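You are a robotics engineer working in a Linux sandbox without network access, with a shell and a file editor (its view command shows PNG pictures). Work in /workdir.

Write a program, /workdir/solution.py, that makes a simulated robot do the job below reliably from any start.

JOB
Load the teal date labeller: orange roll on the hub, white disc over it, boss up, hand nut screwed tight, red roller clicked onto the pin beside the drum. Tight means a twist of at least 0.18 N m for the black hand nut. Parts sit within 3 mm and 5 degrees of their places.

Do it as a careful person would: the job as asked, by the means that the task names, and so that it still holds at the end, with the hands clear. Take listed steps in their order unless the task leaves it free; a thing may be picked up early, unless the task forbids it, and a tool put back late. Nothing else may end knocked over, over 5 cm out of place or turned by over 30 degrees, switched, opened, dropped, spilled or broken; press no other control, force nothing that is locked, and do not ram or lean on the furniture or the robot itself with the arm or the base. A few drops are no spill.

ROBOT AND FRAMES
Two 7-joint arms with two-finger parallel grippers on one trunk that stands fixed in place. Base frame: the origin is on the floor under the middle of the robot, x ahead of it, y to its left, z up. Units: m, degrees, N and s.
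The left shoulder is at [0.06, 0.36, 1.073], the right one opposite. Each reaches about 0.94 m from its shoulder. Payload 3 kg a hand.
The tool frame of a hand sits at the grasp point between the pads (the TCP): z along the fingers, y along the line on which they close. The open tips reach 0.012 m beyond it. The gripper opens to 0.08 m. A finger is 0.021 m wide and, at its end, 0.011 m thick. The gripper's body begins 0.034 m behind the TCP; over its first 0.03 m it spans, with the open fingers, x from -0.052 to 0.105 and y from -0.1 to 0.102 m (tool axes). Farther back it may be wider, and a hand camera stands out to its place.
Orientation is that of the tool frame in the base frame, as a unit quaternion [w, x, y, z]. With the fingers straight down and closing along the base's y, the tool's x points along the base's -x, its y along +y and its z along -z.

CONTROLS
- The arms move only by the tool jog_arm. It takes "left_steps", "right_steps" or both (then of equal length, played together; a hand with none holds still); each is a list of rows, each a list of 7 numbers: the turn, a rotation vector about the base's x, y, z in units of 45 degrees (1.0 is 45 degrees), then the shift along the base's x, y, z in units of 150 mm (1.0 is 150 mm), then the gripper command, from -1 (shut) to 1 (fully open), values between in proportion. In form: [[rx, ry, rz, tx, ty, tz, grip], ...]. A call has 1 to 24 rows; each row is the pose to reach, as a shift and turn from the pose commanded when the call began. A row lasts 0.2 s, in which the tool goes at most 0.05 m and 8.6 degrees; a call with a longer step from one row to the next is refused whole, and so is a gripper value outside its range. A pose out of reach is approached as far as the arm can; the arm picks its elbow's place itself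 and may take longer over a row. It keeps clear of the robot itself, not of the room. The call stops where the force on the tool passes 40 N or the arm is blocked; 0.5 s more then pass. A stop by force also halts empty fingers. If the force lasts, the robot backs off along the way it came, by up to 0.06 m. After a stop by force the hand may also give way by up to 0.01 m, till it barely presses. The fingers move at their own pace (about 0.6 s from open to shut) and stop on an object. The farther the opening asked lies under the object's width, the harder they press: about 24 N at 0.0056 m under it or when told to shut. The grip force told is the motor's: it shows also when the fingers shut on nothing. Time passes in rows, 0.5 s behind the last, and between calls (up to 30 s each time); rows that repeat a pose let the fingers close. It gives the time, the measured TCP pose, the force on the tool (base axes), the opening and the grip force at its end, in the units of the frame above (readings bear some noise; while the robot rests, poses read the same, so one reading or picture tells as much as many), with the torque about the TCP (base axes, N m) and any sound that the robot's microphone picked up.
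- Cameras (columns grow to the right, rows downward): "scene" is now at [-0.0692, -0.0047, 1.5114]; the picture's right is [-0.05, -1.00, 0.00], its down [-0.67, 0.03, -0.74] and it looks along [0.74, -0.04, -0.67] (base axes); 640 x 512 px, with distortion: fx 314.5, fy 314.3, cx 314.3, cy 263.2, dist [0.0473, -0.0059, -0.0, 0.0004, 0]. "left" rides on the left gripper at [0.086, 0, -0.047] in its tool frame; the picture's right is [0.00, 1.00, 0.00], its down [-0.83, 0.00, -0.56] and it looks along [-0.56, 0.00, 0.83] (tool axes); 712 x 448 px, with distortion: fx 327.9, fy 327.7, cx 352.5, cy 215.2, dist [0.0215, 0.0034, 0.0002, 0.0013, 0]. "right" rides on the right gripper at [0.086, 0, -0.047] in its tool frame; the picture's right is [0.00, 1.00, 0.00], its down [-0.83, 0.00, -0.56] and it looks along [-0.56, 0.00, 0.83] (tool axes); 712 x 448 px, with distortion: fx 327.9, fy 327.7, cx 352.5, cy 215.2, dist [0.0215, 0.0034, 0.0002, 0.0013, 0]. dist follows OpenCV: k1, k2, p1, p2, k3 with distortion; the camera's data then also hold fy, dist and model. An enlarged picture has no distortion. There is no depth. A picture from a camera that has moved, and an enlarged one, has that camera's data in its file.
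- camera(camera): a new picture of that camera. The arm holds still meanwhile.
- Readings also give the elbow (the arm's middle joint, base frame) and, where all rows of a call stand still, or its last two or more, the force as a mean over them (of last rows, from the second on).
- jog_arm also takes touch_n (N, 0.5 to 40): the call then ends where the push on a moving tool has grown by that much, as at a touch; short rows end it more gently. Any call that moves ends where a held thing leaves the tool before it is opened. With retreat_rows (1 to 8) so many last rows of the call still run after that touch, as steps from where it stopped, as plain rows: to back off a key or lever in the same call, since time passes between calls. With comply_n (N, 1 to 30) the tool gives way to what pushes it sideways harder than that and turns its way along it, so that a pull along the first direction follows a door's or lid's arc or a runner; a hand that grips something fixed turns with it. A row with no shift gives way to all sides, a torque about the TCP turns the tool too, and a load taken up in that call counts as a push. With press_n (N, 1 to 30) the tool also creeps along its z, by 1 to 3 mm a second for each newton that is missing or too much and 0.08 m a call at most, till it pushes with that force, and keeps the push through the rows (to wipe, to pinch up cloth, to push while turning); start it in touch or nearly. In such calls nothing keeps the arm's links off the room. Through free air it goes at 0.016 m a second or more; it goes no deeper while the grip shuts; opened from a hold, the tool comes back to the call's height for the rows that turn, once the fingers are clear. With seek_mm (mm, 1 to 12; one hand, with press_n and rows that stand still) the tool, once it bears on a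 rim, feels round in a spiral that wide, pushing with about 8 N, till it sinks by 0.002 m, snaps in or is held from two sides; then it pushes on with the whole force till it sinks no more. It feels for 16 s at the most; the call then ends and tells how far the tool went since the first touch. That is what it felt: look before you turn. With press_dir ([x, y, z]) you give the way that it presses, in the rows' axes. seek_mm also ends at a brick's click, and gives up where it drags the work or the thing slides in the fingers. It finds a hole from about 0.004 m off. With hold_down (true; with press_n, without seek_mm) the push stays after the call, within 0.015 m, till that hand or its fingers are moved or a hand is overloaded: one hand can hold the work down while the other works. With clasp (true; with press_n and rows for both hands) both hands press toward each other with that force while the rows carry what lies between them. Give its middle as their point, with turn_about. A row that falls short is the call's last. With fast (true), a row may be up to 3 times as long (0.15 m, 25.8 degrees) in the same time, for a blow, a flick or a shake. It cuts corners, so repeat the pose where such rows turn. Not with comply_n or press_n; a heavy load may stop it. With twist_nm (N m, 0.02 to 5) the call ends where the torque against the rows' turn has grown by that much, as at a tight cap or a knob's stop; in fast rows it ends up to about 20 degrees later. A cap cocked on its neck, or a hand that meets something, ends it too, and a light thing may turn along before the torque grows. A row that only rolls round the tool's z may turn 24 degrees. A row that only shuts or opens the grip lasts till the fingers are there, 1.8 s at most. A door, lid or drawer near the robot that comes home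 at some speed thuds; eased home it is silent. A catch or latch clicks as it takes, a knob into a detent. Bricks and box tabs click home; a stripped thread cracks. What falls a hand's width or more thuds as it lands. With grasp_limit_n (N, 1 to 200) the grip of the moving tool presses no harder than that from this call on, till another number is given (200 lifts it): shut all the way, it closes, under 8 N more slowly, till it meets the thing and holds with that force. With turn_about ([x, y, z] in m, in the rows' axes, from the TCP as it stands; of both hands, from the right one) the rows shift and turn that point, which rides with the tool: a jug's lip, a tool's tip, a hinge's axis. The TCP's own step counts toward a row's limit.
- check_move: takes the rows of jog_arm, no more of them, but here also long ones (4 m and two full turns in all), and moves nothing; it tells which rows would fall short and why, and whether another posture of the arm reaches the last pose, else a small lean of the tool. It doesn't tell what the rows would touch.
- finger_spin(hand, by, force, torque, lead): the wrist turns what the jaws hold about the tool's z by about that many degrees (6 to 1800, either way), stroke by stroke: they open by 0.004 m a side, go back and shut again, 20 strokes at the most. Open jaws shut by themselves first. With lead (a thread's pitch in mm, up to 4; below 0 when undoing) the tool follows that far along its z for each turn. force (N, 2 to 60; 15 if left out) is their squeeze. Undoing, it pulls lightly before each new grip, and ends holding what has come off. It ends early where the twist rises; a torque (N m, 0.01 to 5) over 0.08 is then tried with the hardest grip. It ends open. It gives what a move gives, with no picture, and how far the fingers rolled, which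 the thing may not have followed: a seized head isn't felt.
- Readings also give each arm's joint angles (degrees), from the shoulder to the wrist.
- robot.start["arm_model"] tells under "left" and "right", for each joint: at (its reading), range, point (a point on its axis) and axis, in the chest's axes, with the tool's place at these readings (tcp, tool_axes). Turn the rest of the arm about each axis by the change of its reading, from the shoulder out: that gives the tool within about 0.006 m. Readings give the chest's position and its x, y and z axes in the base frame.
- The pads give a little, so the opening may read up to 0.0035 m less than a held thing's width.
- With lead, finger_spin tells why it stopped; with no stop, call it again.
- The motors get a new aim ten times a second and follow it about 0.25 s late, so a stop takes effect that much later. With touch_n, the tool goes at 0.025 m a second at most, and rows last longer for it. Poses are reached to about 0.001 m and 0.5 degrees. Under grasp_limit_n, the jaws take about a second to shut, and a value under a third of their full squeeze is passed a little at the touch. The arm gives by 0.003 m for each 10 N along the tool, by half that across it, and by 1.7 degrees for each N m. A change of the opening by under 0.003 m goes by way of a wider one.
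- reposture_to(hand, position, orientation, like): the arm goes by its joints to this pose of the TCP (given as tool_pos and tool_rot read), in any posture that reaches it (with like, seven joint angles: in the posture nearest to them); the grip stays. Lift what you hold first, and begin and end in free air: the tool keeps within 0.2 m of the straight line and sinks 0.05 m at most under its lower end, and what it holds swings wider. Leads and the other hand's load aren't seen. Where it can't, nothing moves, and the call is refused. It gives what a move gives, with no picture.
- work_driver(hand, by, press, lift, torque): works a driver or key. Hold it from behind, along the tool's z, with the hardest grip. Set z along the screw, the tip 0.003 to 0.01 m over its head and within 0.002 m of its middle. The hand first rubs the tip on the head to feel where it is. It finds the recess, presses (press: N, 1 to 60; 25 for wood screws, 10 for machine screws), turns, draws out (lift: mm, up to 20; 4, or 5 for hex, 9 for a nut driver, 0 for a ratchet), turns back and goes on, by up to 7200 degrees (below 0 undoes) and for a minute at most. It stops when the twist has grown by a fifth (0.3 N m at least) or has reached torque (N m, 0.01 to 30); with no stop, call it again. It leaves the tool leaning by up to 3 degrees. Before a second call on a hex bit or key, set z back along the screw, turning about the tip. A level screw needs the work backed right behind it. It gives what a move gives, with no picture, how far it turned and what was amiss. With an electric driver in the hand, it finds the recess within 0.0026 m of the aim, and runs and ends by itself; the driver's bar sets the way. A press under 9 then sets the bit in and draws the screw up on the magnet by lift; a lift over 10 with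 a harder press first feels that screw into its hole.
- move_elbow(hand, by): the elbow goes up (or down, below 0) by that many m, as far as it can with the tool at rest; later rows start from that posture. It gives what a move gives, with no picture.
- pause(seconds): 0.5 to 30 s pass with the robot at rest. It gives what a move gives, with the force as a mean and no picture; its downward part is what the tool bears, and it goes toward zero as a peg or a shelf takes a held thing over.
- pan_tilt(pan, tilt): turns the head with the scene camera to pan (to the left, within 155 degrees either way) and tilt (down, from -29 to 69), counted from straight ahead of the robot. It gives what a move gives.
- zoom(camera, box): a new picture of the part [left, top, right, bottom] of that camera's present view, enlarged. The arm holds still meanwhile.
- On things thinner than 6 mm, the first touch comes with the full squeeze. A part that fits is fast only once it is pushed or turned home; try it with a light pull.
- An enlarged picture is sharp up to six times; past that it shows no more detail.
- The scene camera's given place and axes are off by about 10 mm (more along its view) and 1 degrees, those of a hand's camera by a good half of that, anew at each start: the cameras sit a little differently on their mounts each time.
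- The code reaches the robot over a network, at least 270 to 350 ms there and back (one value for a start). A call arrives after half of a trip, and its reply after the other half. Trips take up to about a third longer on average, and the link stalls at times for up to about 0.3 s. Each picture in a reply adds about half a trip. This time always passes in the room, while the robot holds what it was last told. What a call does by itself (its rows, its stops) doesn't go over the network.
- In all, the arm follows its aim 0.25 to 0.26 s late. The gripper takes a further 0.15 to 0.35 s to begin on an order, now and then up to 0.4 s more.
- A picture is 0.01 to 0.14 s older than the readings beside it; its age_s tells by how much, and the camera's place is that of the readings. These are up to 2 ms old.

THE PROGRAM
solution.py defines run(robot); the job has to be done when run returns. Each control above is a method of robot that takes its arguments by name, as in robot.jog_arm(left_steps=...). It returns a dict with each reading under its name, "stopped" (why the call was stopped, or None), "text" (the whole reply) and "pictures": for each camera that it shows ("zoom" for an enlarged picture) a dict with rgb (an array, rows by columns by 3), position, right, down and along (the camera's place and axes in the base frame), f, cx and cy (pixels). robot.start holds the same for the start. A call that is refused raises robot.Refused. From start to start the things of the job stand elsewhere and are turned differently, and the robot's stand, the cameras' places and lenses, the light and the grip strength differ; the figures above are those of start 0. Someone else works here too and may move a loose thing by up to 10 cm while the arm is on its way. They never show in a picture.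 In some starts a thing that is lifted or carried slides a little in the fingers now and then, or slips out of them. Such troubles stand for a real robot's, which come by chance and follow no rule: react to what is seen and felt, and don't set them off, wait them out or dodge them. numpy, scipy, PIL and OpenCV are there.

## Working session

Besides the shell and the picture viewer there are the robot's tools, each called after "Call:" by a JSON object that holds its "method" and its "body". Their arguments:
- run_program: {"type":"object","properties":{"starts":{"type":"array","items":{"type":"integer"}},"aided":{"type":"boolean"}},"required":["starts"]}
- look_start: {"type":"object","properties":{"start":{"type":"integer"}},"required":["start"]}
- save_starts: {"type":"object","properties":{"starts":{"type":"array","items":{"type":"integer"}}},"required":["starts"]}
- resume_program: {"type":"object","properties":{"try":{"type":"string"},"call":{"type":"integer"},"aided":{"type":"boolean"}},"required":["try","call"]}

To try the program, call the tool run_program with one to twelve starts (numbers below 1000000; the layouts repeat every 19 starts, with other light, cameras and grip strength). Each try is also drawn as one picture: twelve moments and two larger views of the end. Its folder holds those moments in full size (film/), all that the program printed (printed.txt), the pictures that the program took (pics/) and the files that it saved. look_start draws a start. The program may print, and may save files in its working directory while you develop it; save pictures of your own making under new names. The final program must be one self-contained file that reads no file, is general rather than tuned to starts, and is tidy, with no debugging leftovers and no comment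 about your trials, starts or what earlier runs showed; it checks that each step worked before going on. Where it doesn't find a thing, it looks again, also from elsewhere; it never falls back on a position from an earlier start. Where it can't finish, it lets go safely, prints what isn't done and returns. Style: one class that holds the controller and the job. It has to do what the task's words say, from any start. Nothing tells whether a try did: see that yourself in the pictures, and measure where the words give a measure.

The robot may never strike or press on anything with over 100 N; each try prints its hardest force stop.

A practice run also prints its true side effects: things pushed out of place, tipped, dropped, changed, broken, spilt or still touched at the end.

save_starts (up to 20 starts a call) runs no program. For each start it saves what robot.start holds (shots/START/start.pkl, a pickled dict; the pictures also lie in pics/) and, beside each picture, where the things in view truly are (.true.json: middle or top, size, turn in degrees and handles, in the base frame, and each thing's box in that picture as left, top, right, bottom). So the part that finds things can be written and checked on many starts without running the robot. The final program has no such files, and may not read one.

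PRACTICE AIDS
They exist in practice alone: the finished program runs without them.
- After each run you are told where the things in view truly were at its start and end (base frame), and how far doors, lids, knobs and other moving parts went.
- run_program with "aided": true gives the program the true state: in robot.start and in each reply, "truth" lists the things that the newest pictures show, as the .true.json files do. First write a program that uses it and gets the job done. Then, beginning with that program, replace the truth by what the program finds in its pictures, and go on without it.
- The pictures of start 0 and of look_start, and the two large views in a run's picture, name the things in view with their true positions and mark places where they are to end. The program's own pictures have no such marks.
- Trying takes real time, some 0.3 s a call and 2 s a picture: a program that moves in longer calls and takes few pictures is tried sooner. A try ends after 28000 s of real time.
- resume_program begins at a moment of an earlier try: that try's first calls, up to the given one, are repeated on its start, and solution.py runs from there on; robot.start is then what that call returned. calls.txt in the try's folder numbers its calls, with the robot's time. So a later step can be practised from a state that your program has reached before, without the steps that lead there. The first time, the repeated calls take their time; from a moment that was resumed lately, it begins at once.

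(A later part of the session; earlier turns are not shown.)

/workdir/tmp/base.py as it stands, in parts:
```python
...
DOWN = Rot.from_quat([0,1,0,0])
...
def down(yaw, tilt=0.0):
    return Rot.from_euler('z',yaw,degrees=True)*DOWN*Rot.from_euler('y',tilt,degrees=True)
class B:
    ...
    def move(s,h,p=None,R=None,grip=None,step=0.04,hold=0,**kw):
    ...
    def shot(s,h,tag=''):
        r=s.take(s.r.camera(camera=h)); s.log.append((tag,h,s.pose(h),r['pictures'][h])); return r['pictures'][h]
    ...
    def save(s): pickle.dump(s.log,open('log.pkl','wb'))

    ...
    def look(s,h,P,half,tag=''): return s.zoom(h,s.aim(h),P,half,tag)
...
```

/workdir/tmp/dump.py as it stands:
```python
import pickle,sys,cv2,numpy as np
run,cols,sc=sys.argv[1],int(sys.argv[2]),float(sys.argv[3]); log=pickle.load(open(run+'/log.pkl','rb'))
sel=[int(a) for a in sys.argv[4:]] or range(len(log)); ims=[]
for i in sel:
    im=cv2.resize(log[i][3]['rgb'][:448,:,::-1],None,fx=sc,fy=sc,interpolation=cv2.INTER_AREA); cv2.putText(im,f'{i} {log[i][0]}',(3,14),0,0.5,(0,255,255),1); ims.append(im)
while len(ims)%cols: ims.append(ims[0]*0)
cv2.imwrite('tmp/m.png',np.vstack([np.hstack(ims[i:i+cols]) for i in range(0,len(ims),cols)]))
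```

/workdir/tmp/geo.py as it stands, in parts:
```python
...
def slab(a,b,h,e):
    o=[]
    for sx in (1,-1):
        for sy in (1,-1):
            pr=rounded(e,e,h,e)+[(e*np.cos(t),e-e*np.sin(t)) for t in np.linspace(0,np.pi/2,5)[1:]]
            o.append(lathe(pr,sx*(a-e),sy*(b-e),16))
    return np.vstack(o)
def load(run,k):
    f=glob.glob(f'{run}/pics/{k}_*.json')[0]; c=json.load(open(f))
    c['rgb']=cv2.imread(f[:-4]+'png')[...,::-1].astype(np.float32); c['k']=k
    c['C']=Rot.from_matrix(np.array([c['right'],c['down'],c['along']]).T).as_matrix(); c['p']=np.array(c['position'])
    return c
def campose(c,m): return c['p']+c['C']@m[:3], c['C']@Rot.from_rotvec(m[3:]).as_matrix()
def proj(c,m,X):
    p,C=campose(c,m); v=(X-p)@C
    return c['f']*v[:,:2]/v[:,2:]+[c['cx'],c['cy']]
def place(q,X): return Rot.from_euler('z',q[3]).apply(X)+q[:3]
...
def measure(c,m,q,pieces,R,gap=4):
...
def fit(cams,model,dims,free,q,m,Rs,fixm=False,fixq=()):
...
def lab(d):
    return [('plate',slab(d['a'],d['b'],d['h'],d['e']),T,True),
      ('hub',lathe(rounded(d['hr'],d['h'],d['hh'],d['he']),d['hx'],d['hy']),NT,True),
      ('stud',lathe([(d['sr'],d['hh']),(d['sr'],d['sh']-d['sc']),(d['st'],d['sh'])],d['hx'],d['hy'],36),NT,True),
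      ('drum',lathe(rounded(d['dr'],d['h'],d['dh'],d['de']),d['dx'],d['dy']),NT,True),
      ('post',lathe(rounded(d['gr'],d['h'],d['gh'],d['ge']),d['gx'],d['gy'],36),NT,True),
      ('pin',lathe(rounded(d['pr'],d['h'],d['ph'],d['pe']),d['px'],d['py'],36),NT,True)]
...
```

```bash
cd /workdir; cat > tmp/geo3.py <<'E'
from geo import *
import geo
NOM=np.array([0.086,0,-0.047]); a=np.radians(34.22)
CN=np.array([[0,1,0],[-np.cos(a),0,-np.sin(a)],[-np.sin(a),0,np.cos(a)]]).T
def cams_of(run,h,mode,tag='cal'):
    o=[]
    for i,(t,hh,pose,p) in enumerate(pickle.load(open(run+'/log.pkl','rb'))):
        if hh!=h or t!=tag: continue
        c=dict(p); c['rgb']=p['rgb'].astype(np.float32); c['k']=i
        Cg=Rot.from_matrix(np.array([c['right'],c['down'],c['along']]).T).as_matrix()
        c['dp']=p['position']-pose[0]-pose[1].apply(NOM); c['dr']=Rot.from_matrix(Cg@(pose[1].as_matrix()@CN).T).as_rotvec(degrees=True); c['tcp']=pose[0]
        if mode=='given': c['C']=Cg; c['p']=np.array(c['position'])
        else: c['C']=pose[1].as_matrix()@CN; c['p']=pose[0]+pose[1].apply(NOM)
        o.append(c)
    return o
def slab2(a,b,z0,h,e):
    return slab(a,b,h-z0,e)+[0,0,z0/1000]
def lab2(d):
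    p=lab(d); p[0]=('plate',slab2(d['a'],d['b'],d['z0'],d['h'],d['e']),T,True); return p
D0=dict(a=95,b=55,z0=2,h=24,e=4,hr=12.5,hh=46,he=2.8,hx=-45,hy=0,sr=4,sh=74,sc=2.4,st=3.1,dr=14.1,dh=45.2,de=2,dx=60,dy=4,gr=4,gh=48.5,ge=3,gx=20,gy=-36,pr=3,ph=44.5,pe=2.9,px=36,py=22)
if __name__=='__main__':
  import io,contextlib
  for s in (0,3,11,14):
    run=f'runs/008_start{s}'; t=pickle.load(open(run+'/truth.pkl','rb'))['date labeller']; print('=====',s,t['centre'],t['yaw'])
    for h in ('left','right'):
        for c in cams_of(run,h,'tcp'): print('     ',c['tcp'],(c['dp']*1000).round(1),c['dr'].round(2))
        for mode in ('tcp','given'):
            cams=cams_of(run,h,mode); q=np.r_[t['centre'][:2],0.85,np.radians(t['yaw'])]
            with contextlib.redirect_stdout(io.StringIO()) as f:
                q,m,d,ms=fit(cams,lab2,D0,[],q,np.zeros(6),[40,30,20,12,8,5,3])
            L=f.getvalue().split('\n'); print(h,mode,L[6],'|',' '.join(l.split()[-1] for l in L[:6]))
            pickle.dump((q,m),open(f'tmp/cal_{s}_{h}_{mode}.pkl','wb'))
E
time python3 tmp/geo3.py
```

```text
===== 0 [0.634, -0.038, 0.887] 14.0
      [0.5529 0.0206 1.0693] [0.5 1.7 0.4] [ 0.03 -0.05  0.  ]
      [0.5622 0.0018 1.0696] [0.2 1.7 1. ] [0.09 0.02 0.07]
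      [0.5721 0.0158 1.0701] [0.8 2.2 1. ] [-0.02  0.01  0.04]
      [0.4545 0.0018 1.0702] [0.3 1.4 0.9] [-0.   -0.01  0.2 ]
      [0.6486 0.037  1.0701] [0.8 1.5 0.4] [-0.01  0.04  0.08]
      [0.7073 0.053  1.0705] [0.6 1.4 0.8] [ 0.06 -0.02  0.16]
left tcp [634.2287 -38.3285 850.5123] 14.330247671347502 [  7.5446  -0.5992 -11.7911] [-0.5045 -0.2924 -0.4239] | 0.25 0.23 0.4 0.56 0.2 0.44
left given [634.5374 -36.2201 851.0436] 14.223592025861114 [  8.3305  -1.0752 -11.3974] [-0.5077 -0.4317 -0.306 ] | 0.38 0.29 0.34 0.42 0.24 0.44
      [ 0.5473 -0.0875  1.0682] [0.7 1.7 0.2] [ 0.04 -0.   -0.02]
      [ 0.5665 -0.0856  1.07  ] [0.5 1.1 0.2] [-0.05 -0.04  0.11]
      [ 0.5577 -0.0707  1.0701] [0.2 1.5 0.2] [ 0.02 -0.04  0.04]
      [ 0.5201 -0.1834  1.0697] [0.5 1.6 0.3] [ 0.01 -0.    0.02]
      [0.5706 0.0087 1.0702] [0.9 1.3 0.2] [-0.02 -0.06  0.09]
      [0.5839 0.0669 1.0697] [0.8 1.2 0.3] [ 0.07 -0.03  0.09]
right tcp [634.7458 -37.7956 850.753 ] 14.223303579887688 [-1.5176  2.9429 -8.2907] [0.8431 0.5398 0.573 ] | 0.3 0.27 0.86 0.75 0.41 0.46
right given [635.0349 -36.5886 850.1652] 14.28072153553437 [-1.1666  1.9201 -7.2146] [0.8357 0.4732 0.5565] | 0.49 0.48 1.12 0.61 0.41 0.47
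===== 3 [0.693, -0.006, 0.887] -87.0
      [0.6076 0.0431 1.0732] [2.  0.3 0.7] [0.   0.03 0.05]
      [0.6175 0.0281 1.0694] [ 1.5 -0.1  0.6] [ 0.08  0.02 -0.02]
      [0.626  0.0422 1.0697] [1.9 0.2 0.6] [ 0.1   0.03 -0.01]
      [0.5106 0.0185 1.0703] [1.8 0.5 0.8] [-0.01  0.01 -0.  ]
      [0.696  0.069  1.0726] [ 1.9 -0.3  0.6] [ 0.24  0.03 -0.08]
      [0.7507 0.0885 1.0706] [ 1.9 -0.1  0.5] [ 0.07 -0.01 -0.01]
left tcp [693.8401  -6.5896 847.971 ] -87.20886969388224 [ 0.2378 -1.0771 -0.8447] [ 0.7222  0.5552 -0.5928] | 0.61 0.65 0.54 0.43 0.41 0.27
left given [695.4403  -6.1494 849.304 ] -87.33698110814858 [ 0.8563 -0.5889 -1.9246] [ 0.7426  0.4299 -0.5657] | 0.44 0.67 0.59 0.43 0.47 0.41
      [ 0.6076 -0.055   1.0707] [1.2 0.1 0.3] [ 0.03 -0.05 -0.  ]
      [ 0.6258 -0.0536  1.07  ] [ 1.4 -0.2  0. ] [0.05 0.01 0.  ]
      [ 0.6178 -0.0382  1.0697] [ 1.3 -0.1  0.4] [ 0.02  0.01 -0.01]
      [ 0.5781 -0.1496  1.0701] [ 1.5 -0.2  0.5] [0.03 0.   0.1 ]
      [0.631  0.04   1.0708] [ 1.7  0.1 -0.1] [ 0.09 -0.02 -0.08]
      [0.6433 0.0991 1.0703] [ 1.4 -0.   0.4] [ 0.01  0.04 -0.09]
right tcp [693.6218  -6.3417 850.6851] -87.33268833670623 [ 0.0512 -5.3951 -9.1342] [-0.8898 -0.1077  0.3087] | 0.45 0.57 0.53 0.28 0.5 0.22
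right given [694.7104  -6.0843 849.6702] -87.23702860998047 [ 0.1411 -5.6764 -7.9568] [-0.7668 -0.0875  0.1944] | 0.45 0.6 0.63 0.37 0.47 0.26
===== 11 [0.731, 0.002, 0.887] -147.0
      [0.6428 0.0495 1.0697] [1.5 0.2 0.8] [0.08 0.02 0.07]
      [0.6547 0.0338 1.0701] [1.2 0.1 0.8] [ 0.03 -0.08  0.12]
      [0.6629 0.0483 1.0702] [1.8 0.7 0.6] [-0.02  0.06  0.07]
      [0.5477 0.0214 1.0697] [1.5 0.5 0.8] [ 0.03 -0.02  0.11]
      [0.7141 0.0722 1.0693] [2.  0.3 0.4] [-0.05  0.    0.09]
      [0.7695 0.0962 1.07  ] [1.8 0.3 0.9] [0.01 0.03 0.12]
left tcp [731.5423   1.8423 849.9648] -147.1800182323335 [ -0.3764   1.8578 -13.8031] [-0.1494  0.1441 -0.2669] | 0.3 0.47 0.68 0.55 0.87 0.45
left given [732.9089   2.0889 849.2881] -147.1985913690429 [  0.2069   0.772  -12.5761] [-0.1792 -0.0497 -0.1865] | 0.37 0.49 0.67 0.56 0.87 0.41
      [ 0.6438 -0.0448  1.0703] [1.2 0.2 0.4] [-0.03  0.02  0.11]
      [ 0.6628 -0.0447  1.0699] [1.4 0.  0.4] [-0.05 -0.    0.05]
      [ 0.6547 -0.0297  1.0701] [1.3 0.5 0.3] [-0.04  0.06 -0.01]
      [ 0.6145 -0.1404  1.07  ] [1.4 0.5 0.4] [-0.06  0.01  0.12]
      [0.6631 0.0245 1.0689] [1.6 0.3 0.4] [-0.03 -0.01 -0.05]
      [0.6745 0.0826 1.0691] [1.3 0.1 0.2] [ 0.05 -0.03  0.12]
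right tcp [731.8731   1.9276 851.9153] -147.61575782231998 [ 3.5543  3.0142 -3.5628] [ 0.3296 -0.3955  0.3903] | 0.24 0.35 0.62 0.59 0.84 0.34
right given [732.4478   2.0795 849.9173] -147.26695314068795 [ 2.7674  0.8215 -1.1891] [ 0.2453 -0.2195  0.1111] | 0.45 0.38 0.46 0.38 0.53 0.39
===== 14 [0.618, -0.031, 0.887] 114.0
      [0.536  0.0251 1.0691] [-1.5  0.   0.7] [ 0.09 -0.11 -0.04]
      [0.5461 0.009  1.0697] [-1.8 -0.2  0.7] [0.12 0.01 0.05]
      [0.5555 0.0232 1.0701] [-1.1  0.1  0.4] [ 0.02 -0.02 -0.05]
      [0.4386 0.0099 1.0693] [-1.5 -0.   1. ] [ 0.08  0.08 -0.1 ]
      [0.6336 0.0471 1.0699] [-1.3  0.1 -0.2] [ 0.01 -0.04  0.01]
      [0.6914 0.0604 1.0699] [-1.4 -0.2  0.6] [ 0.06  0.1  -0.04]
left tcp [617.6133 -31.7072 851.3964] 113.87261475567502 [3.8752 1.0836 1.3717] [-0.5211 -0.4685  0.006 ] | 0.43 0.51 0.48 0.47 0.55 0.83
left given [616.2484 -31.2354 850.519 ] 113.87820177764769 [3.3565 0.0969 2.2607] [-0.5295 -0.2836  0.0192] | 0.34 0.47 0.45 0.48 0.54 0.51
      [ 0.5319 -0.08    1.0711] [-1.2 -0.1  0.3] [ 0.15  0.08 -0.05]
      [ 0.5517 -0.0796  1.0695] [-0.7  0.2  0.2] [0.08 0.05 0.  ]
      [ 0.5427 -0.0647  1.0699] [-1.2  0.3  0.3] [-0.05  0.04 -0.12]
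      [ 0.5073 -0.1781  1.0697] [-1.1  0.3  0.6] [ 0.01  0.   -0.07]
      [0.5555 0.0166 1.0703] [-0.6  0.2 -0.3] [ 0.09 -0.01  0.  ]
      [0.565  0.074  1.0712] [-0.9  0.3  0.5] [ 0.12 -0.   -0.11]
right tcp [617.4756 -30.9359 851.6113] 114.14855269562838 [1.0186 3.539  4.3161] [-0.2598 -0.2624 -0.0913] | 0.37 0.31 0.39 0.54 0.24 0.56
right given [616.6654 -30.7692 850.5722] 114.00281673667789 [1.4142 3.519  5.3908] [-0.1536 -0.4199 -0.0575] | 0.48 0.21 0.31 0.44 0.34 0.61
real	0m41.240s
user	1m6.042s
sys	0m0.156s
```

```bash
cd /workdir; cat > tmp/geo4.py <<'E'
from geo3 import *
import io,contextlib
# joint fit: free pose per view, shared dims
views=[]
for s in (0,3,11,14):
    run=f'runs/008_start{s}'
    for h in ('left','right'):
        q,m=pickle.load(open(f'tmp/cal_{s}_{h}_tcp.pkl','rb'))
        for c in cams_of(run,h,'tcp'): views.append([s,h,c,q,m.copy(),m.copy()])
def rs(c,m,q,pcs,M):
    return np.concatenate([((proj(c,m,place(q,pcs[k][1][i]*(1-t)+pcs[k][1][j]*t))-u)*n).sum(1) for k,i,j,t,u,n,g in M if len(i)])
d=dict(D0); free=[k for k in d if k not in ('a',)]
for it in range(3):
    pcs=lab2(d); A=np.zeros((len(free),)*2); B_=np.zeros(len(free)); st={}
    pd=[lab2({**d,k:d[k]+0.01}) for k in free]
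    for v in views:
        s,h,c,q,m,m0=v
        for R in (3,2):
            M=measure(c,m,q,pcs,R,gap=3)
            m=least_squares(lambda x:rs(c,x,q,pcs,M),m,x_scale=1e-3,loss='cauchy',f_scale=0.3).x
        v[4]=m; r=rs(c,m,q,pcs,M); w=1/(1+(r/0.3)**2)
        Jm=np.stack([(rs(c,m+1e-6*e,q,pcs,M)-r)/1e-3 for e in np.eye(6)],1); Jd=np.stack([(rs(c,m,q,p,M)-r)/0.01 for p in pd],1)
        Jd=Jd-Jm@np.linalg.solve(Jm.T@(Jm*w[:,None]),Jm.T@(Jd*w[:,None]))
        A+=Jd.T@(Jd*w[:,None]); B_+=Jd.T@(r*w)
        o=0
        for k,i,*_ in M: st.setdefault(pcs[k][0],[]).append(r[o:o+len(i)]); o+=len(i)
        if it==2:
            p,C=campose(c,m); p0,C0=campose(c,m0); X=q[:3]+[0,0,0.03]
            print(s,h,'mad',np.median(abs(r)).round(2),'shift at labeller',((C0@(C.T@(X-p))+p0-X)*1000).round(2),'rot',Rot.from_matrix(C0@C.T).as_rotvec(degrees=True).round(2))
    dx=-np.linalg.solve(A+np.eye(len(free))*10,B_)
    for k,x in zip(free,dx): d[k]+=x
    print({k:np.median(abs(np.concatenate(v))).round(2) for k,v in st.items()}); print({k:round(float(v),2) for k,v in d.items()})
E
time python3 tmp/geo4.py; python3 tmp/dump.py runs/008_start11 4 0.62 0 1 3 4 5 6 7 8 9 10 11 12 13 14 15 16
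```

```text
{'plate': np.float64(0.11), 'hub': np.float64(0.32), 'stud': np.float64(0.39), 'drum': np.float64(0.47), 'post': np.float64(0.53), 'pin': np.float64(0.4)}
{'a': 95.0, 'b': 54.96, 'z0': 2.05, 'h': 23.93, 'e': 4.15, 'hr': 12.46, 'hh': 46.03, 'he': 2.8, 'hx': -45.15, 'hy': 0.02, 'sr': 4.03, 'sh': 74.01, 'sc': 2.44, 'st': 3.12, 'dr': 14.16, 'dh': 45.26, 'de': 1.99, 'dx': 60.08, 'dy': 4.01, 'gr': 4.03, 'gh': 48.46, 'ge': 3.09, 'gx': 20.02, 'gy': -36.12, 'pr': 2.98, 'ph': 44.45, 'pe': 2.96, 'px': 36.02, 'py': 22.1}
{'plate': np.float64(0.11), 'hub': np.float64(0.2), 'stud': np.float64(0.28), 'drum': np.float64(0.31), 'post': np.float64(0.26), 'pin': np.float64(0.25)}
{'a': 95.0, 'b': 54.94, 'z0': 2.06, 'h': 23.9, 'e': 4.23, 'hr': 12.45, 'hh': 46.04, 'he': 2.81, 'hx': -45.22, 'hy': 0.02, 'sr': 4.04, 'sh': 74.05, 'sc': 2.48, 'st': 3.1, 'dr': 14.19, 'dh': 45.28, 'de': 2.0, 'dx': 60.11, 'dy': 4.0, 'gr': 4.03, 'gh': 48.46, 'ge': 3.12, 'gx': 20.01, 'gy': -36.17, 'pr': 2.98, 'ph': 44.42, 'pe': 3.02, 'px': 36.03, 'py': 22.13}
0 left mad 0.11 shift at labeller [0.06 0.22 0.35] rot [0.04 0.07 0.06]
0 left mad 0.11 shift at labeller [0.12 0.19 0.19] rot [-0.13  0.08 -0.04]
0 left mad 0.1 shift at labeller [0.09 0.03 0.02] rot [0.07 0.08 0.01]
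0 left mad 0.11 shift at labeller [ 0.45 -0.07 -0.39] rot [ 0.13 -0.02 -0.09]
0 left mad 0.16 shift at labeller [-0.04  0.22  0.57] rot [-0.29 -0.1   0.01]
0 left mad 0.11 shift at labeller [-0.99 -0.18  0.09] rot [ 0.04  0.15 -0.14]
0 right mad 0.13 shift at labeller [0.02 0.02 0.13] rot [-0.14  0.01  0.1 ]
0 right mad 0.11 shift at labeller [-0.1  -0.    0.22] rot [ 0.07  0.21 -0.05]
0 right mad 0.13 shift at labeller [ 0.   -0.21  0.54] rot [-0.16  0.04  0.05]
0 right mad 0.14 shift at labeller [-0.07  0.31  0.17] rot [-0.22 -0.06  0.03]
0 right mad 0.12 shift at labeller [0.22 0.05 0.21] rot [0.09 0.1  0.01]
0 right mad 0.15 shift at labeller [-0.48 -0.89  0.39] rot [-0.09  0.07 -0.04]
3 left mad 0.16 shift at labeller [ 0.36 -0.15 -0.42] rot [-0.14  0.17 -0.18]
3 left mad 0.15 shift at labeller [ 0.89 -1.58 -1.91] rot [-0.16 -0.31 -0.01]
3 left mad 0.16 shift at labeller [ 0.2  -0.01 -0.35] rot [-0.31  0.12 -0.15]
3 left mad 0.21 shift at labeller [ 1.03 -0.05  0.28] rot [-0.07  0.73 -0.11]
3 left mad 0.12 shift at labeller [ 0.52 -0.82 -1.34] rot [-0.61 -0.13 -0.12]
3 left mad 0.15 shift at labeller [-0.5  -0.69 -0.69] rot [-0.14 -0.27  0.04]
3 right mad 0.21 shift at labeller [-0.14 -0.06  0.18] rot [ 0.02  0.16 -0.04]
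3 right mad 0.17 shift at labeller [-0.3   0.17  0.48] rot [-0.24  0.03 -0.07]
3 right mad 0.12 shift at labeller [ 0.02  0.15 -0.38] rot [ 0.03  0.14 -0.05]
3 right mad 0.2 shift at labeller [ 0.38  0.28 -0.09] rot [ 0.12  0.2  -0.04]
3 right mad 0.17 shift at labeller [ 0.33 -0.27 -0.06] rot [-0.12 -0.13 -0.15]
3 right mad 0.12 shift at labeller [ 0.25 -0.23 -0.22] rot [-0.04 -0.16  0.03]
11 left mad 0.13 shift at labeller [0.06 0.19 0.53] rot [0.02 0.07 0.03]
11 left mad 0.12 shift at labeller [0.07 0.13 0.19] rot [-0.1   0.13 -0.03]
11 left mad 0.16 shift at labeller [ 1.39  0.3  -1.36] rot [-0.35  0.07 -0.15]
11 left mad 0.18 shift at labeller [0.05 0.24 0.  ] rot [ 0.19  0.24 -0.01]
11 left mad 0.14 shift at labeller [-0.21  0.08  0.42] rot [-0.06 -0.21 -0.02]
11 left mad 0.17 shift at labeller [-0.65 -0.29 -0.01] rot [-0.08 -0.12 -0.02]
11 right mad 0.12 shift at labeller [-0.05 -0.17  0.43] rot [-0.13 -0.17 -0.11]
11 right mad 0.12 shift at labeller [-0.08  0.1   0.31] rot [-0.08  0.05 -0.01]
11 right mad 0.11 shift at labeller [-0.6  -0.48  0.61] rot [ 0.01 -0.18 -0.01]
11 right mad 0.12 shift at labeller [-0.56 -0.3   0.6 ] rot [-0.14 -0.01 -0.1 ]
11 right mad 0.12 shift at labeller [-0.11  0.05  0.2 ] rot [-0.24 -0.16  0.08]
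11 right mad 0.09 shift at labeller [-1.59 -0.65  0.64] rot [-0.07  0.12 -0.08]
14 left mad 0.14 shift at labeller [-0.23 -0.15 -0.13] rot [-0.3   0.37 -0.03]
14 left mad 0.18 shift at labeller [ 0.24 -0.5  -1.  ] rot [-0.33  0.16 -0.11]
14 left mad 0.13 shift at labeller [-0.05  0.2   0.06] rot [-0.37  0.12 -0.1 ]
14 left mad 0.18 shift at labeller [ 0.97  0.42 -0.13] rot [-0.33  0.37 -0.01]
14 left mad 0.14 shift at labeller [ 0.32 -1.69 -0.91] rot [-0.24  0.09  0.03]
14 left mad 0.12 shift at labeller [0.05 0.11 0.38] rot [-0.02 -0.11 -0.03]
14 right mad 0.13 shift at labeller [ 0.42  0.34 -0.  ] rot [-0.23  0.2  -0.  ]
14 right mad 0.13 shift at labeller [-0.01  0.24  0.01] rot [-0.37 -0.   -0.09]
14 right mad 0.1 shift at labeller [ 0.01  0.21 -0.33] rot [0.17 0.13 0.01]
14 right mad 0.14 shift at labeller [-0.75  0.47  0.13] rot [-0.24  0.41 -0.  ]
14 right mad 0.12 shift at labeller [0.1  0.07 0.17] rot [-0.17  0.01 -0.15]
14 right mad 0.11 shift at labeller [ 0.23 -0.33 -0.33] rot [-0.11 -0.04  0.03]
{'plate': np.float64(0.1), 'hub': np.float64(0.17), 'stud': np.float64(0.24), 'drum': np.float64(0.25), 'post': np.float64(0.22), 'pin': np.float64(0.21)}
{'a': 95.0, 'b': 54.93, 'z0': 2.05, 'h': 23.88, 'e': 4.27, 'hr': 12.44, 'hh': 46.05, 'he': 2.83, 'hx': -45.25, 'hy': 0.02, 'sr': 4.04, 'sh': 74.08, 'sc': 2.5, 'st': 3.08, 'dr': 14.21, 'dh': 45.28, 'de': 2.02, 'dx': 60.12, 'dy': 4.0, 'gr': 4.03, 'gh': 48.46, 'ge': 3.14, 'gx': 20.0, 'gy': -36.2, 'pr': 2.98, 'ph': 44.41, 'pe': 3.06, 'px': 36.03, 'py': 22.15}
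real	0m12.767s
user	0m12.082s
sys	0m0.832s
```

View /workdir/tmp/m.png

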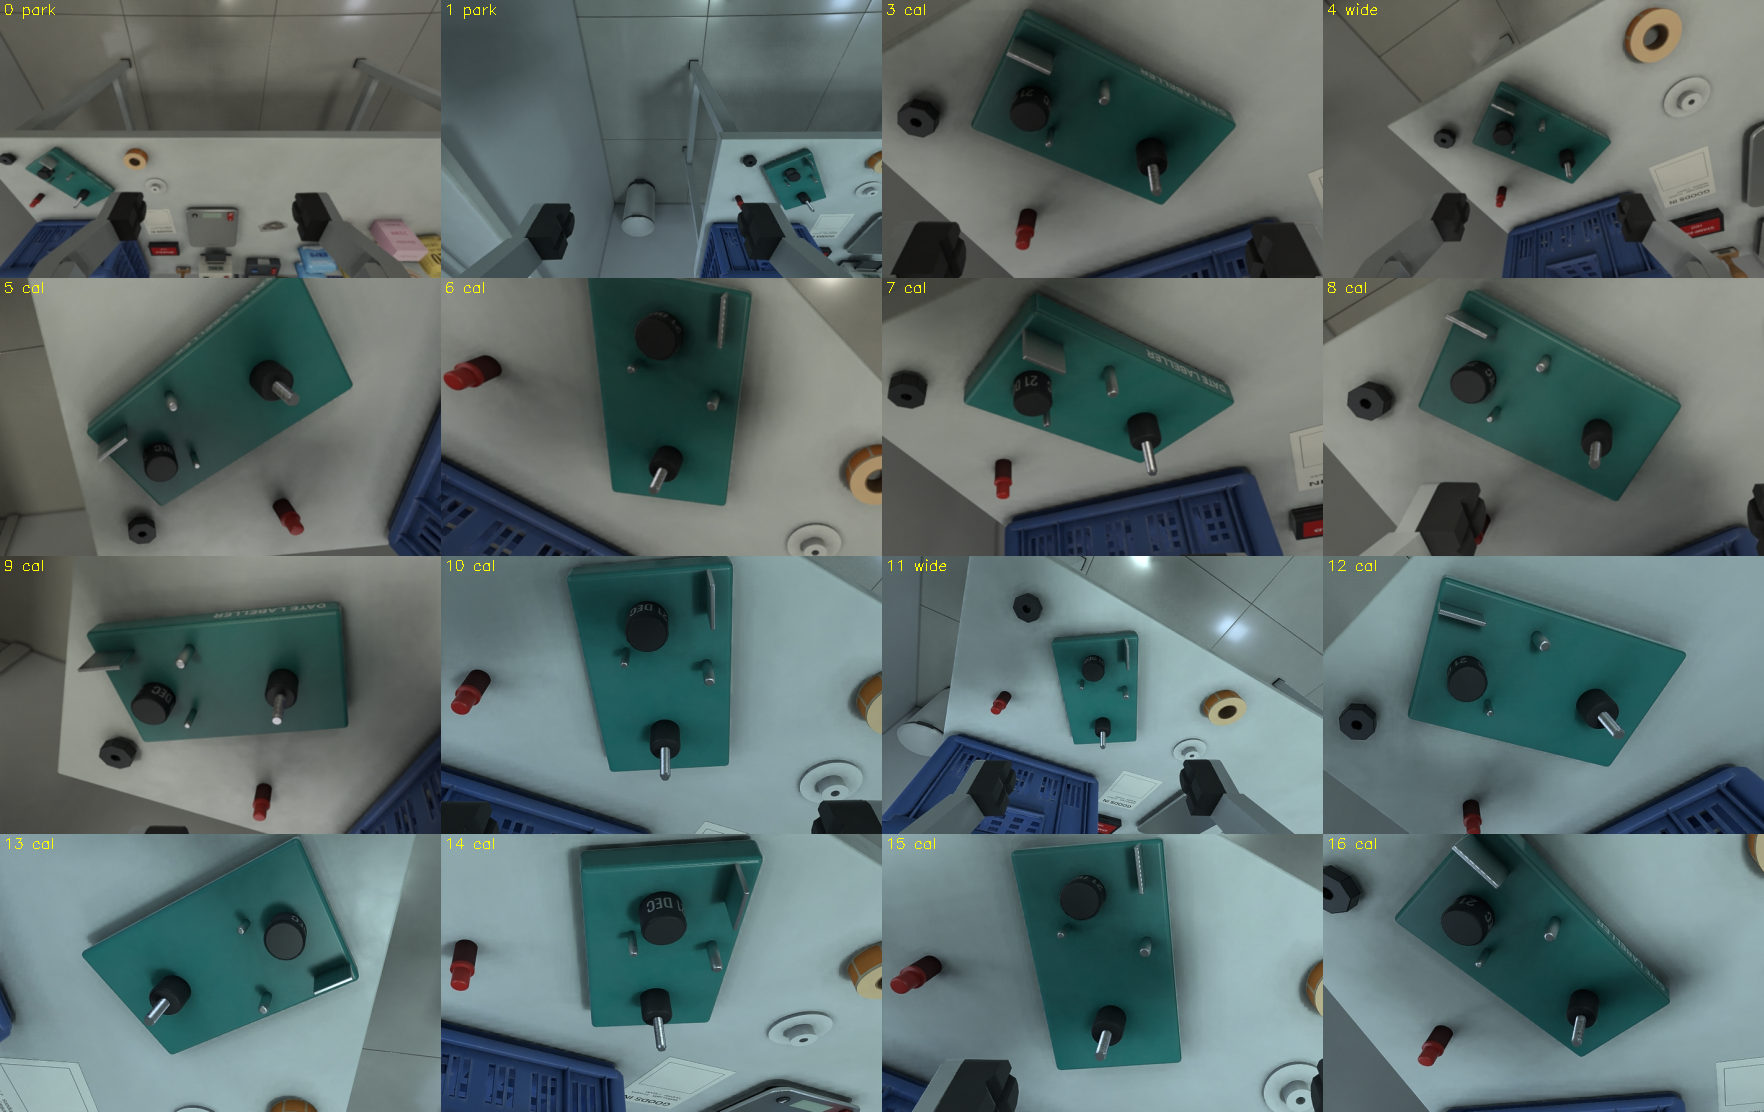

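```bash
cd /workdir; cat > tmp/geo5.py <<'E'
from geo3 import *
D1={'a': 94.7, 'b': 54.75, 'z0': 2.05, 'h': 23.85, 'e': 4.2, 'hr': 12.4, 'hh': 46.0, 'he': 2.8, 'hx': -45.0, 'hy': 0, 'sr': 4.03, 'sh': 74., 'sc': 2.5, 'st': 3.08, 'dr': 14.15, 'dh': 45.2, 'de': 2.0, 'dx': 60., 'dy': 4.0, 'gr': 4.0, 'gh': 48.4, 'ge': 3.1, 'gx': 20.0, 'gy': -36., 'pr': 3, 'ph': 44.4, 'pe': 3, 'px': 36., 'py': 22.}
pcs=lab2(D1)
def pj(c,m,k,X):
    p,C=campose(c,m); v=(X-p)@C; v=v[:,:2]/v[:,2:]
    v=v*(1+k[0]+k[3]*(v**2).sum(1,keepdims=True))+k[1:3]
    return c['f']*v+[c['cx'],c['cy']]
if __name__=='__main__':
 for s in (0,3,11,14):
    run=f'runs/008_start{s}'
    for h in ('left','right'):
      q,m=pickle.load(open(f'tmp/cal_{s}_{h}_tcp.pkl','rb')); E=[]
      for c in cams_of(run,h,'tcp'):
        mm=m.copy()
        for R in (6,4,3,2):
            M=measure(c,mm,q,pcs,R,gap=3)
            X=np.vstack([pcs[k][1][i]*(1-t)+pcs[k][1][j]*t for k,i,j,t,u,n,g in M]); u=np.vstack([a[4] for a in M]); n=np.vstack([a[5] for a in M])
            mm=least_squares(lambda x:((proj(c,x,place(q,X))-u)*n).sum(1),mm,x_scale=1e-3,loss='cauchy',f_scale=0.3).x
        E.append((X,u,n))
      for mode in ('tcp','given'):
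        cams=cams_of(run,h,mode)
        for name,w in (('none',[1e6]*4),('f',[0,1e6,1e6,1e6]),('all',[0]*4)):
            f=lambda x:np.concatenate([((pj(c,x[4:10],x[10:],place(x[:4],X))-u)*n).sum(1) for c,(X,u,n) in zip(cams,E)]+[x[10:]*w])
            r=least_squares(f,np.r_[q,m,0,0,0,0],x_scale=1e-3,loss='soft_l1',f_scale=0.5)
            x=r.x; print(s,h,mode,name,'mad %.2f rms %.2f'%(np.median(abs(r.fun)),np.sqrt(np.mean(np.minimum(r.fun**2,4)))),(x[:3]*1000).round(1),np.degrees(x[3]).round(2),(x[4:7]*1000).round(1),np.degrees(x[7:10]).round(2),(x[10:]*100).round(2))
E
time python3 tmp/geo5.py
```

```text
0 left tcp none mad 0.27 rms 0.46 [634.  -38.  850.6] 14.33 [  6.9  -1.  -10.7] [-0.52 -0.18 -0.42] [-0. -0. -0.  0.]
0 left tcp f mad 0.28 rms 0.45 [633.9 -38.  850.5] 14.33 [ 7.  -1.  -9.5] [-0.5  -0.18 -0.42] [-0.41  0.   -0.    0.  ]
0 left tcp all mad 0.23 rms 0.43 [633.9 -38.  850.5] 14.32 [ 7.2 -1.  -7.9] [-0.07 -0.23 -0.41] [-0.96  0.02 -0.79  0.36]
0 left given none mad 0.16 rms 0.38 [634.4 -36.1 851.5] 14.2 [  8.2  -0.8 -10.9] [-0.48 -0.42 -0.27] [ 0.  0. -0.  0.]
0 left given f mad 0.16 rms 0.38 [634.4 -36.1 851.5] 14.2 [  8.2  -0.8 -11. ] [-0.48 -0.42 -0.27] [ 0.01  0.   -0.    0.  ]
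0 left given all mad 0.16 rms 0.37 [634.5 -36.1 851.5] 14.2 [  8.3  -0.9 -10. ] [-0.25 -0.44 -0.27] [-0.3   0.01 -0.42  0.17]
0 right tcp none mad 0.31 rms 0.54 [634.4 -38.  850.7] 14.21 [-1.6  2.5 -7. ] [0.85 0.56 0.62] [-0.  0.  0.  0.]
0 right tcp f mad 0.31 rms 0.51 [634.4 -38.1 850.5] 14.21 [-1.4  2.7 -4. ] [0.94 0.52 0.62] [-1.06  0.    0.   -0.  ]
0 right tcp all mad 0.29 rms 0.51 [634.4 -38.  850.4] 14.21 [-1.3  2.7 -4.5] [0.8  0.58 0.61] [-0.81  0.14  0.25 -0.16]
0 right given none mad 0.27 rms 0.54 [634.9 -36.7 850.3] 14.27 [-1.5  2.  -6.5] [0.89 0.51 0.58] [-0.  0. -0. -0.]
0 right given f mad 0.29 rms 0.54 [634.9 -36.7 850.3] 14.26 [-1.4  2.1 -5.3] [0.93 0.49 0.59] [-0.43  0.   -0.   -0.  ]
0 right given all mad 0.25 rms 0.52 [634.9 -36.7 850.4] 14.21 [-0.9  2.  -3.8] [1.12 0.52 0.61] [-0.95  0.24 -0.43 -0.18]
3 left tcp none mad 0.40 rms 0.75 [693.8  -6.5 847.7] -87.05 [-0.6 -1.5 -0. ] [ 0.73  0.72 -0.71] [-0.  0. -0.  0.]
3 left tcp f mad 0.39 rms 0.74 [693.8  -6.5 847.7] -87.05 [-0.6 -1.4  0.7] [ 0.75  0.71 -0.71] [-0.23  0.   -0.    0.  ]
3 left tcp all mad 0.34 rms 0.74 [693.8  -6.5 847.7] -87.05 [-0.2 -1.4  1.9] [ 1.12  0.68 -0.72] [-0.81  0.08 -0.65  0.51]
3 left given none mad 0.37 rms 0.70 [695.4  -6.  849.3] -87.18 [ 0.  -0.9 -1.3] [ 0.75  0.57 -0.66] [-0.  0.  0.  0.]
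3 left given f mad 0.35 rms 0.69 [695.4  -6.  849.2] -87.2 [ 0.1 -0.8  0.1] [ 0.79  0.56 -0.65] [-0.5  0.   0.   0. ]
3 left given all mad 0.34 rms 0.67 [695.4  -6.  849.2] -87.21 [ 0.5 -0.7 -1.7] [ 0.64  0.68 -0.67] [0.06 0.36 0.28 0.16]
3 right tcp none mad 0.33 rms 0.51 [693.5  -6.5 851.1] -87.41 [ 0.2 -4.7 -8.7] [-0.78 -0.15  0.36] [-0. -0. -0.  0.]
3 right tcp f mad 0.32 rms 0.51 [693.5  -6.5 851. ] -87.42 [ 0.2 -4.7 -7.9] [-0.76 -0.16  0.36] [-0.27 -0.   -0.    0.  ]
3 right tcp all mad 0.29 rms 0.48 [693.5  -6.5 851.1] -87.4 [-0.3 -4.8 -6.9] [-0.47 -0.27  0.37] [-0.58 -0.37 -0.58 -0.03]
3 right given none mad 0.27 rms 0.47 [694.6  -6.1 850.4] -87.32 [ 0.2 -4.8 -7.9] [-0.66 -0.11  0.26] [-0. -0.  0.  0.]
3 right given f mad 0.28 rms 0.47 [694.6  -6.1 850.3] -87.32 [ 0.2 -4.8 -6.7] [-0.64 -0.11  0.26] [-0.38 -0.   -0.   -0.  ]
3 right given all mad 0.26 rms 0.46 [694.6  -6.2 850.4] -87.32 [ 0.3 -4.8 -5.9] [-0.43 -0.14  0.26] [-0.69 -0.02 -0.38  0.1 ]
11 left tcp none mad 0.28 rms 0.44 [731.3   1.9 850.2] -147.24 [ -0.4   2.  -12.8] [-0.1   0.13 -0.21] [ 0.  0. -0. -0.]
11 left tcp f mad 0.28 rms 0.44 [731.3   1.9 850.2] -147.24 [ -0.4   2.  -13.1] [-0.11  0.13 -0.21] [ 0.09  0.   -0.   -0.  ]
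11 left tcp all mad 0.27 rms 0.43 [731.3   1.9 850.3] -147.24 [ -0.2   1.7 -11.1] [ 0.11  0.13 -0.22] [-0.52  0.07 -0.47 -0.19]
11 left given none mad 0.25 rms 0.44 [732.7   2.2 850. ] -147.26 [ -0.2   1.5 -12.1] [-0.08 -0.   -0.14] [ 0.  0. -0. -0.]
11 left given f mad 0.26 rms 0.43 [732.7   2.2 850. ] -147.26 [ -0.2   1.5 -12.3] [-0.09  0.   -0.14] [ 0.09  0.   -0.   -0.  ]
11 left given all mad 0.23 rms 0.43 [732.7   2.2 850. ] -147.26 [  0.2   1.3 -10.2] [ 0.26 -0.   -0.15] [-0.59  0.1  -0.66  0.09]
11 right tcp none mad 0.30 rms 0.57 [731.1   2.  850.6] -147.23 [ 1.9  1.5 -1.1] [ 0.29 -0.    0.13] [-0. -0.  0.  0.]
11 right tcp f mad 0.33 rms 0.55 [731.1   2.  850.4] -147.25 [2.2 1.8 2.1] [ 0.38 -0.06  0.13] [-1.11 -0.    0.    0.  ]
11 right tcp all mad 0.31 rms 0.55 [731.1   2.  850.3] -147.25 [2.  1.9 0.7] [ 0.25 -0.09  0.14] [-0.71 -0.12  0.3   0.3 ]
11 right given none mad 0.21 rms 0.49 [732.4   2.  850.1] -147.24 [ 2.4  0.9 -0.6] [ 0.28 -0.16  0.11] [ 0.  0. -0. -0.]
11 right given f mad 0.21 rms 0.49 [732.4   2.  850.1] -147.24 [ 2.3  0.9 -0.9] [ 0.27 -0.16  0.11] [ 0.13  0.   -0.   -0.  ]
11 right given all mad 0.21 rms 0.48 [732.4   2.  850.2] -147.25 [ 2.6  0.8 -0.2] [ 0.36 -0.11  0.11] [-0.12  0.19 -0.18 -0.17]
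14 left tcp none mad 0.48 rms 0.79 [617.4 -31.7 851.2] 113.85 [3.8 1.2 2.3] [-0.42 -0.47  0.01] [ 0.  0. -0.  0.]
14 left tcp f mad 0.46 rms 0.78 [617.5 -31.7 851.3] 113.86 [3.7 1.  0.6] [-0.47 -0.45  0.  ] [ 0.63  0.   -0.    0.  ]
14 left tcp all mad 0.47 rms 0.77 [617.5 -31.7 851.2] 113.85 [4.1 1.1 1.6] [-0.25 -0.42  0.01] [ 0.26  0.23 -0.38  0.14]
14 left given none mad 0.27 rms 0.52 [616.1 -31.2 850.9] 113.87 [3.3 0.3 2.8] [-0.49 -0.31  0.04] [-0.  0.  0.  0.]
14 left given f mad 0.27 rms 0.52 [616.1 -31.2 850.8] 113.87 [3.3 0.4 3.6] [-0.47 -0.32  0.04] [-0.3  0.  -0.   0. ]
14 left given all mad 0.27 rms 0.51 [616.1 -31.2 850.8] 113.86 [3.7 0.3 3.5] [-0.45 -0.25  0.04] [-0.23  0.28 -0.04 -0.06]
14 right tcp none mad 0.26 rms 0.52 [617.3 -31.1 851.3] 114.07 [1.2 3.4 5.4] [-0.21 -0.33 -0.04] [ 0.  0. -0. -0.]
14 right tcp f mad 0.25 rms 0.51 [617.3 -31.1 851.4] 114.07 [1.2 3.4 4.7] [-0.22 -0.34 -0.04] [ 0.25  0.   -0.    0.  ]
14 right tcp all mad 0.26 rms 0.50 [617.3 -31.1 851.4] 114.05 [1.5 3.3 5.7] [ 0.06 -0.36 -0.03] [-0.12  0.08 -0.54  0.21]
14 right given none mad 0.26 rms 0.41 [616.4 -30.7 850.7] 114.05 [1.  3.7 6. ] [-0.08 -0.31 -0.09] [-0. -0.  0.  0.]
14 right given f mad 0.24 rms 0.40 [616.3 -30.7 850.7] 114.05 [0.9 3.7 7.2] [-0.06 -0.29 -0.1 ] [-0.45  0.   -0.    0.  ]
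14 right given all mad 0.24 rms 0.39 [616.4 -30.7 850.7] 114.05 [1.  3.6 8.1] [ 0.21 -0.33 -0.09] [-0.8  -0.01 -0.51  0.21]
real	0m8.439s
user	0m12.100s
sys	0m0.148s
```

```bash
cd /workdir; python3 - <<'E'
import sys; sys.path.insert(0,'tmp')
from base import *
for t,h,(p,R),pic in pickle.load(open('runs/007_start0/log.pkl','rb')): print(p,(R*DOWN.inv()).as_rotvec(degrees=True))
for s in (0,3,11,14): print(s,{k:(v['centre'],v.get('size')) for k,v in pickle.load(open(f'runs/008_start{s}/truth.pkl','rb')).items() if k[:3] not in('dat','ora','whi','bla','red')})
E
cat > tmp/e7.py <<'E'
def run(robot):
    b=B(robot)
    try: job(b)
    finally: b.save()
def job(b):
    robot=b.r
    b.move('left',[0.5,0.25,1.25],down(0),grip=-1)
    T=np.array([0.55,-0.12,1.08])
    b.move('right',T,down(0),grip=0)
    b.move('left',[0.55,0.20,1.13],down(-90,-50),hold=2)
    for yaw in (0,90,180):
        b.move('right',T,down(yaw),hold=2); b.log.append(('R',None,b.pose('right'),{'rgb':np.zeros((448,712,3),np.uint8)}))
        b.look('left',T+[0,0,0.08],0.16,f'yaw{yaw}')
    b.move('left',[0.45,0.36,1.2],down(0))
    b.move('right',[0.7,-0.1,1.15],down(0,-15),hold=2); b.shot('right','crate'); print(b.truth)
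E
cat tmp/base.py tmp/e7.py > solution.py
```

```text
[ 0.59   -0.0493  0.9229] [ 1.3855 -0.2309 23.9001]
[ 0.5905 -0.0489  0.925 ] [ 0.1173 -0.2346 42.3466]
[ 0.5903 -0.0495  0.9261] [  0.      -0.12   -60.2572]
[ 0.5899 -0.048   0.9255] [ -0.24    -0.12   -60.0014]
[ 0.5883 -0.0475  0.9256] [  0.       0.12   -60.1006]
[ 0.5871 -0.0472  0.9266] [  0.       0.     -59.9022]
[ 0.5876 -0.0468  0.9264] [ -0.12     0.2399 -59.7455]
0 {'bench scale tare button': ([0.789, 0.275, 0.869], None), 'goods-in card': ([0.855, 0.145, 0.85], [0.1, 0.14, 0.001]), 'bench scale': ([0.875, 0.33, 0.859], [0.17, 0.22, 0.018]), 'scale power switch': ([0.789, 0.388, 0.872], None), 'picking crate': ([1.025, -0.095, 0.935], [0.4, 0.3, 0.17]), 'ink pad lid': ([1.013, 0.145, 0.866], None)}
3 {'bench scale tare button': ([0.839, 0.325, 0.869], None), 'scale power switch': ([0.839, 0.438, 0.872], None), 'goods-in card': ([0.891, 0.212, 0.85], [0.1, 0.14, 0.001]), 'picking crate': ([1.075, -0.045, 0.935], [0.4, 0.3, 0.17]), 'ink pad lid': ([1.063, 0.195, 0.866], None), 'bench scale': ([0.925, 0.38, 0.859], [0.17, 0.22, 0.018])}
11 {'goods-in card': ([0.955, 0.195, 0.85], [0.1, 0.14, 0.001]), 'bench scale tare button': ([0.889, 0.325, 0.869], None), 'bench scale': ([0.975, 0.38, 0.859], [0.17, 0.22, 0.018]), 'ink pad lid': ([1.113, 0.195, 0.866], None), 'scale power switch': ([0.889, 0.438, 0.872], None), 'picking crate': ([1.125, -0.045, 0.935], [0.4, 0.3, 0.17])}
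14 {'bench scale tare button': ([0.789, 0.275, 0.869], None), 'goods-in card': ([0.855, 0.145, 0.85], [0.1, 0.14, 0.001]), 'scale power switch': ([0.789, 0.388, 0.872], None), 'bench scale': ([0.875, 0.33, 0.859], [0.17, 0.22, 0.018]), 'ink pad lid': ([1.013, 0.145, 0.866], None), 'picking crate': ([1.025, -0.095, 0.935], [0.4, 0.3, 0.17])}
```

Call:
{"method": "run_program", "body": {"starts": [0], "aided": true}}

```text
start 0: the program ran to its end; ended at 29 s after 13 calls; force stops 0; side effects: none; picture: runs/009_start0/film.png
truly, at the start (base frame, m): date labeller middle [0.634, -0.038, 0.887], turned 14.0 degrees; orange label roll middle [0.583, 0.153, 0.861], turned 45.0 degrees; white guide disc middle [0.704, 0.151, 0.858], turned -52.0 degrees; black hand nut middle [0.658, -0.21, 0.858], turned 68.0 degrees; red ink roller middle [0.721, -0.152, 0.87], turned -10.0 degrees; bench scale tare button middle [0.789, 0.275, 0.869], slid to -0.0 (shut 0.0, open 0.002)
truly, at the end (base frame, m): date labeller middle [0.634, -0.038, 0.887], turned 14.0 degrees; orange label roll middle [0.583, 0.153, 0.861], turned 45.0 degrees; white guide disc middle [0.704, 0.151, 0.858], turned -52.0 degrees; black hand nut middle [0.658, -0.21, 0.858], turned 68.0 degrees; red ink roller middle [0.721, -0.152, 0.87], turned -10.0 degrees; picking crate middle [1.025, -0.095, 0.935], turned 0.0 degrees; goods-in card middle [0.855, 0.145, 0.85], turned -87.0 degrees
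truly, parts that move: bench scale tare button slides from 0 (shut) to 2 (open) mm: -0 at the start, -0 to -0 on the way, -0 at the end; scale power switch turns from -9 (shut) to 9 (open) degrees: -9 at the start, -9 to -9 on the way, -9 at the end
01] gap 0.0 16.2 stopped None {}
move right t 8.6 err [ 1.5 -0.3  1.8] [0. 0. 0.] F [0.1, 0.6, 0.0] T [0.03, 0.0, -0.03] gap 0.0399 0.0 stopped None {}
move right t 12.8 err [ 0.7  0.8 -0.2] [-0.081   0.2431  0.    ] F [-0.4, 0.3, -0.1] T [0.01, 0.0, 0.01] gap 0.0399 0.2 stopped None {}
move right t 17.1 err [0.2 0.5 0.1] [-0.2292 -0.2292  0.1146] F [0.2, -0.9, 0.3] T [0.03, -0.02, -0.01] gap 0.0399 0.0 stopped None {}
move left t 21.2 err [ 0.   0.1 -0.2] [-0.2292 -0.2292 -0.1146] F [-0.5, -0.3, -0.8] T [0.0, -0.02, 0.01] gap 0.0 17.5 stopped None {}
move right t 28.0 err [ 0.7 -0.8  0.6] [-0.2273 -0.1741 -0.0299] F [-0.1, -0.5, -0.5] T [0.02, 0.05, 0.0] gap 0.0399 0.0 stopped None {}
{'date labeller': {'name': 'date labeller', 'centre': [0.634, -0.038, 0.887], 'size': [0.19, 0.11, 0.074], 'yaw': 14.0, 'tilt': 0, 'foot_top_z': [0.85, 0.924]}, 'orange label roll': {'name': 'orange label roll', 'centre': [0.583, 0.153, 0.861], 'size': [0.056, 0.056, 0.022], 'yaw': 45.0, 'tilt': 0, 'foot_top_z': [0.85, 0.872]}, 'white guide disc': {'name': 'white guide disc', 'centre': [0.704, 0.151, 0.858], 'size': [0.062, 0.062, 0.016], 'yaw': -52.0, 'tilt': 0, 'foot_top_z': [0.85, 0.866]}, 'black hand nut': {'name': 'black hand nut', 'centre': [0.658, -0.21, 0.858], 'size': [0.032, 0.032, 0.017], 'yaw': 68.0, 'tilt': 0, 'foot_top_z': [0.85, 0.867]}, 'red ink roller': {'name': 'red ink roller', 'centre': [0.721, -0.152, 0.87], 'size': [0.019, 0.019, 0.04], 'yaw': -10.0, 'tilt': 0, 'foot_top_z': [0.85, 0.89]}, 'bench scale tare button': {'name':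 'bench scale tare button', 'centre': [0.789, 0.275, 0.869], 'handles': [[0.789, 0.275, 0.871]], 'moves': 'slides', 'axis': [0.0, 0.0, -1.0], 'now': -0.0, 'shut_open': [0.0, 0.002]}, 'scale power switch': {'name': 'scale power switch', 'centre': [0.789, 0.388, 0.872], 'handles': [[0.798, 0.388, 0.877]], 'moves': 'turns', 'axis': [0.0, 1.0, 0.0], 'pivot': [0.789, 0.388, 0.869], 'now': -9.0, 'shut_open': [-9.0, 9.0]}, 'goods-in card': {'name': 'goods-in card', 'centre': [0.855, 0.145, 0.85], 'size': [0.1, 0.14, 0.001], 'yaw': -87.0, 'tilt': 0, 'foot_top_z': [0.85, 0.851]}, 'bench scale': {'name': 'bench scale', 'centre': [0.875, 0.33, 0.859], 'size': [0.17, 0.22, 0.018], 'yaw': -90.0, 'tilt': 0, 'foot_top_z': [0.85, 0.868]}, 'picking crate': {'name': 'picking crate', 'centre': [1.025, -0.095, 0.935], 'size': [0.4, 0.3, 0.17], 'yaw': 0.0, 'tilt': 0, 'foot_top_z': [0.85, 1.02], 'handles': [[0.83, -0.095, 1.005], [1.22, -0.095, 1.005]]}}
```

```bash
cd /workdir; R=$(ls -d runs/* | tail -1); python3 tmp/dump.py $R 2 1.2 1 3 5 6; grep -o "'picking crate': {[^}]*}" $R/printed.txt
```

```text
'picking crate': {'name': 'picking crate', 'centre': [1.025, -0.095, 0.935], 'size': [0.4, 0.3, 0.17], 'yaw': 0.0, 'tilt': 0, 'foot_top_z': [0.85, 1.02], 'handles': [[0.83, -0.095, 1.005], [1.22, -0.095, 1.005]]}
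```

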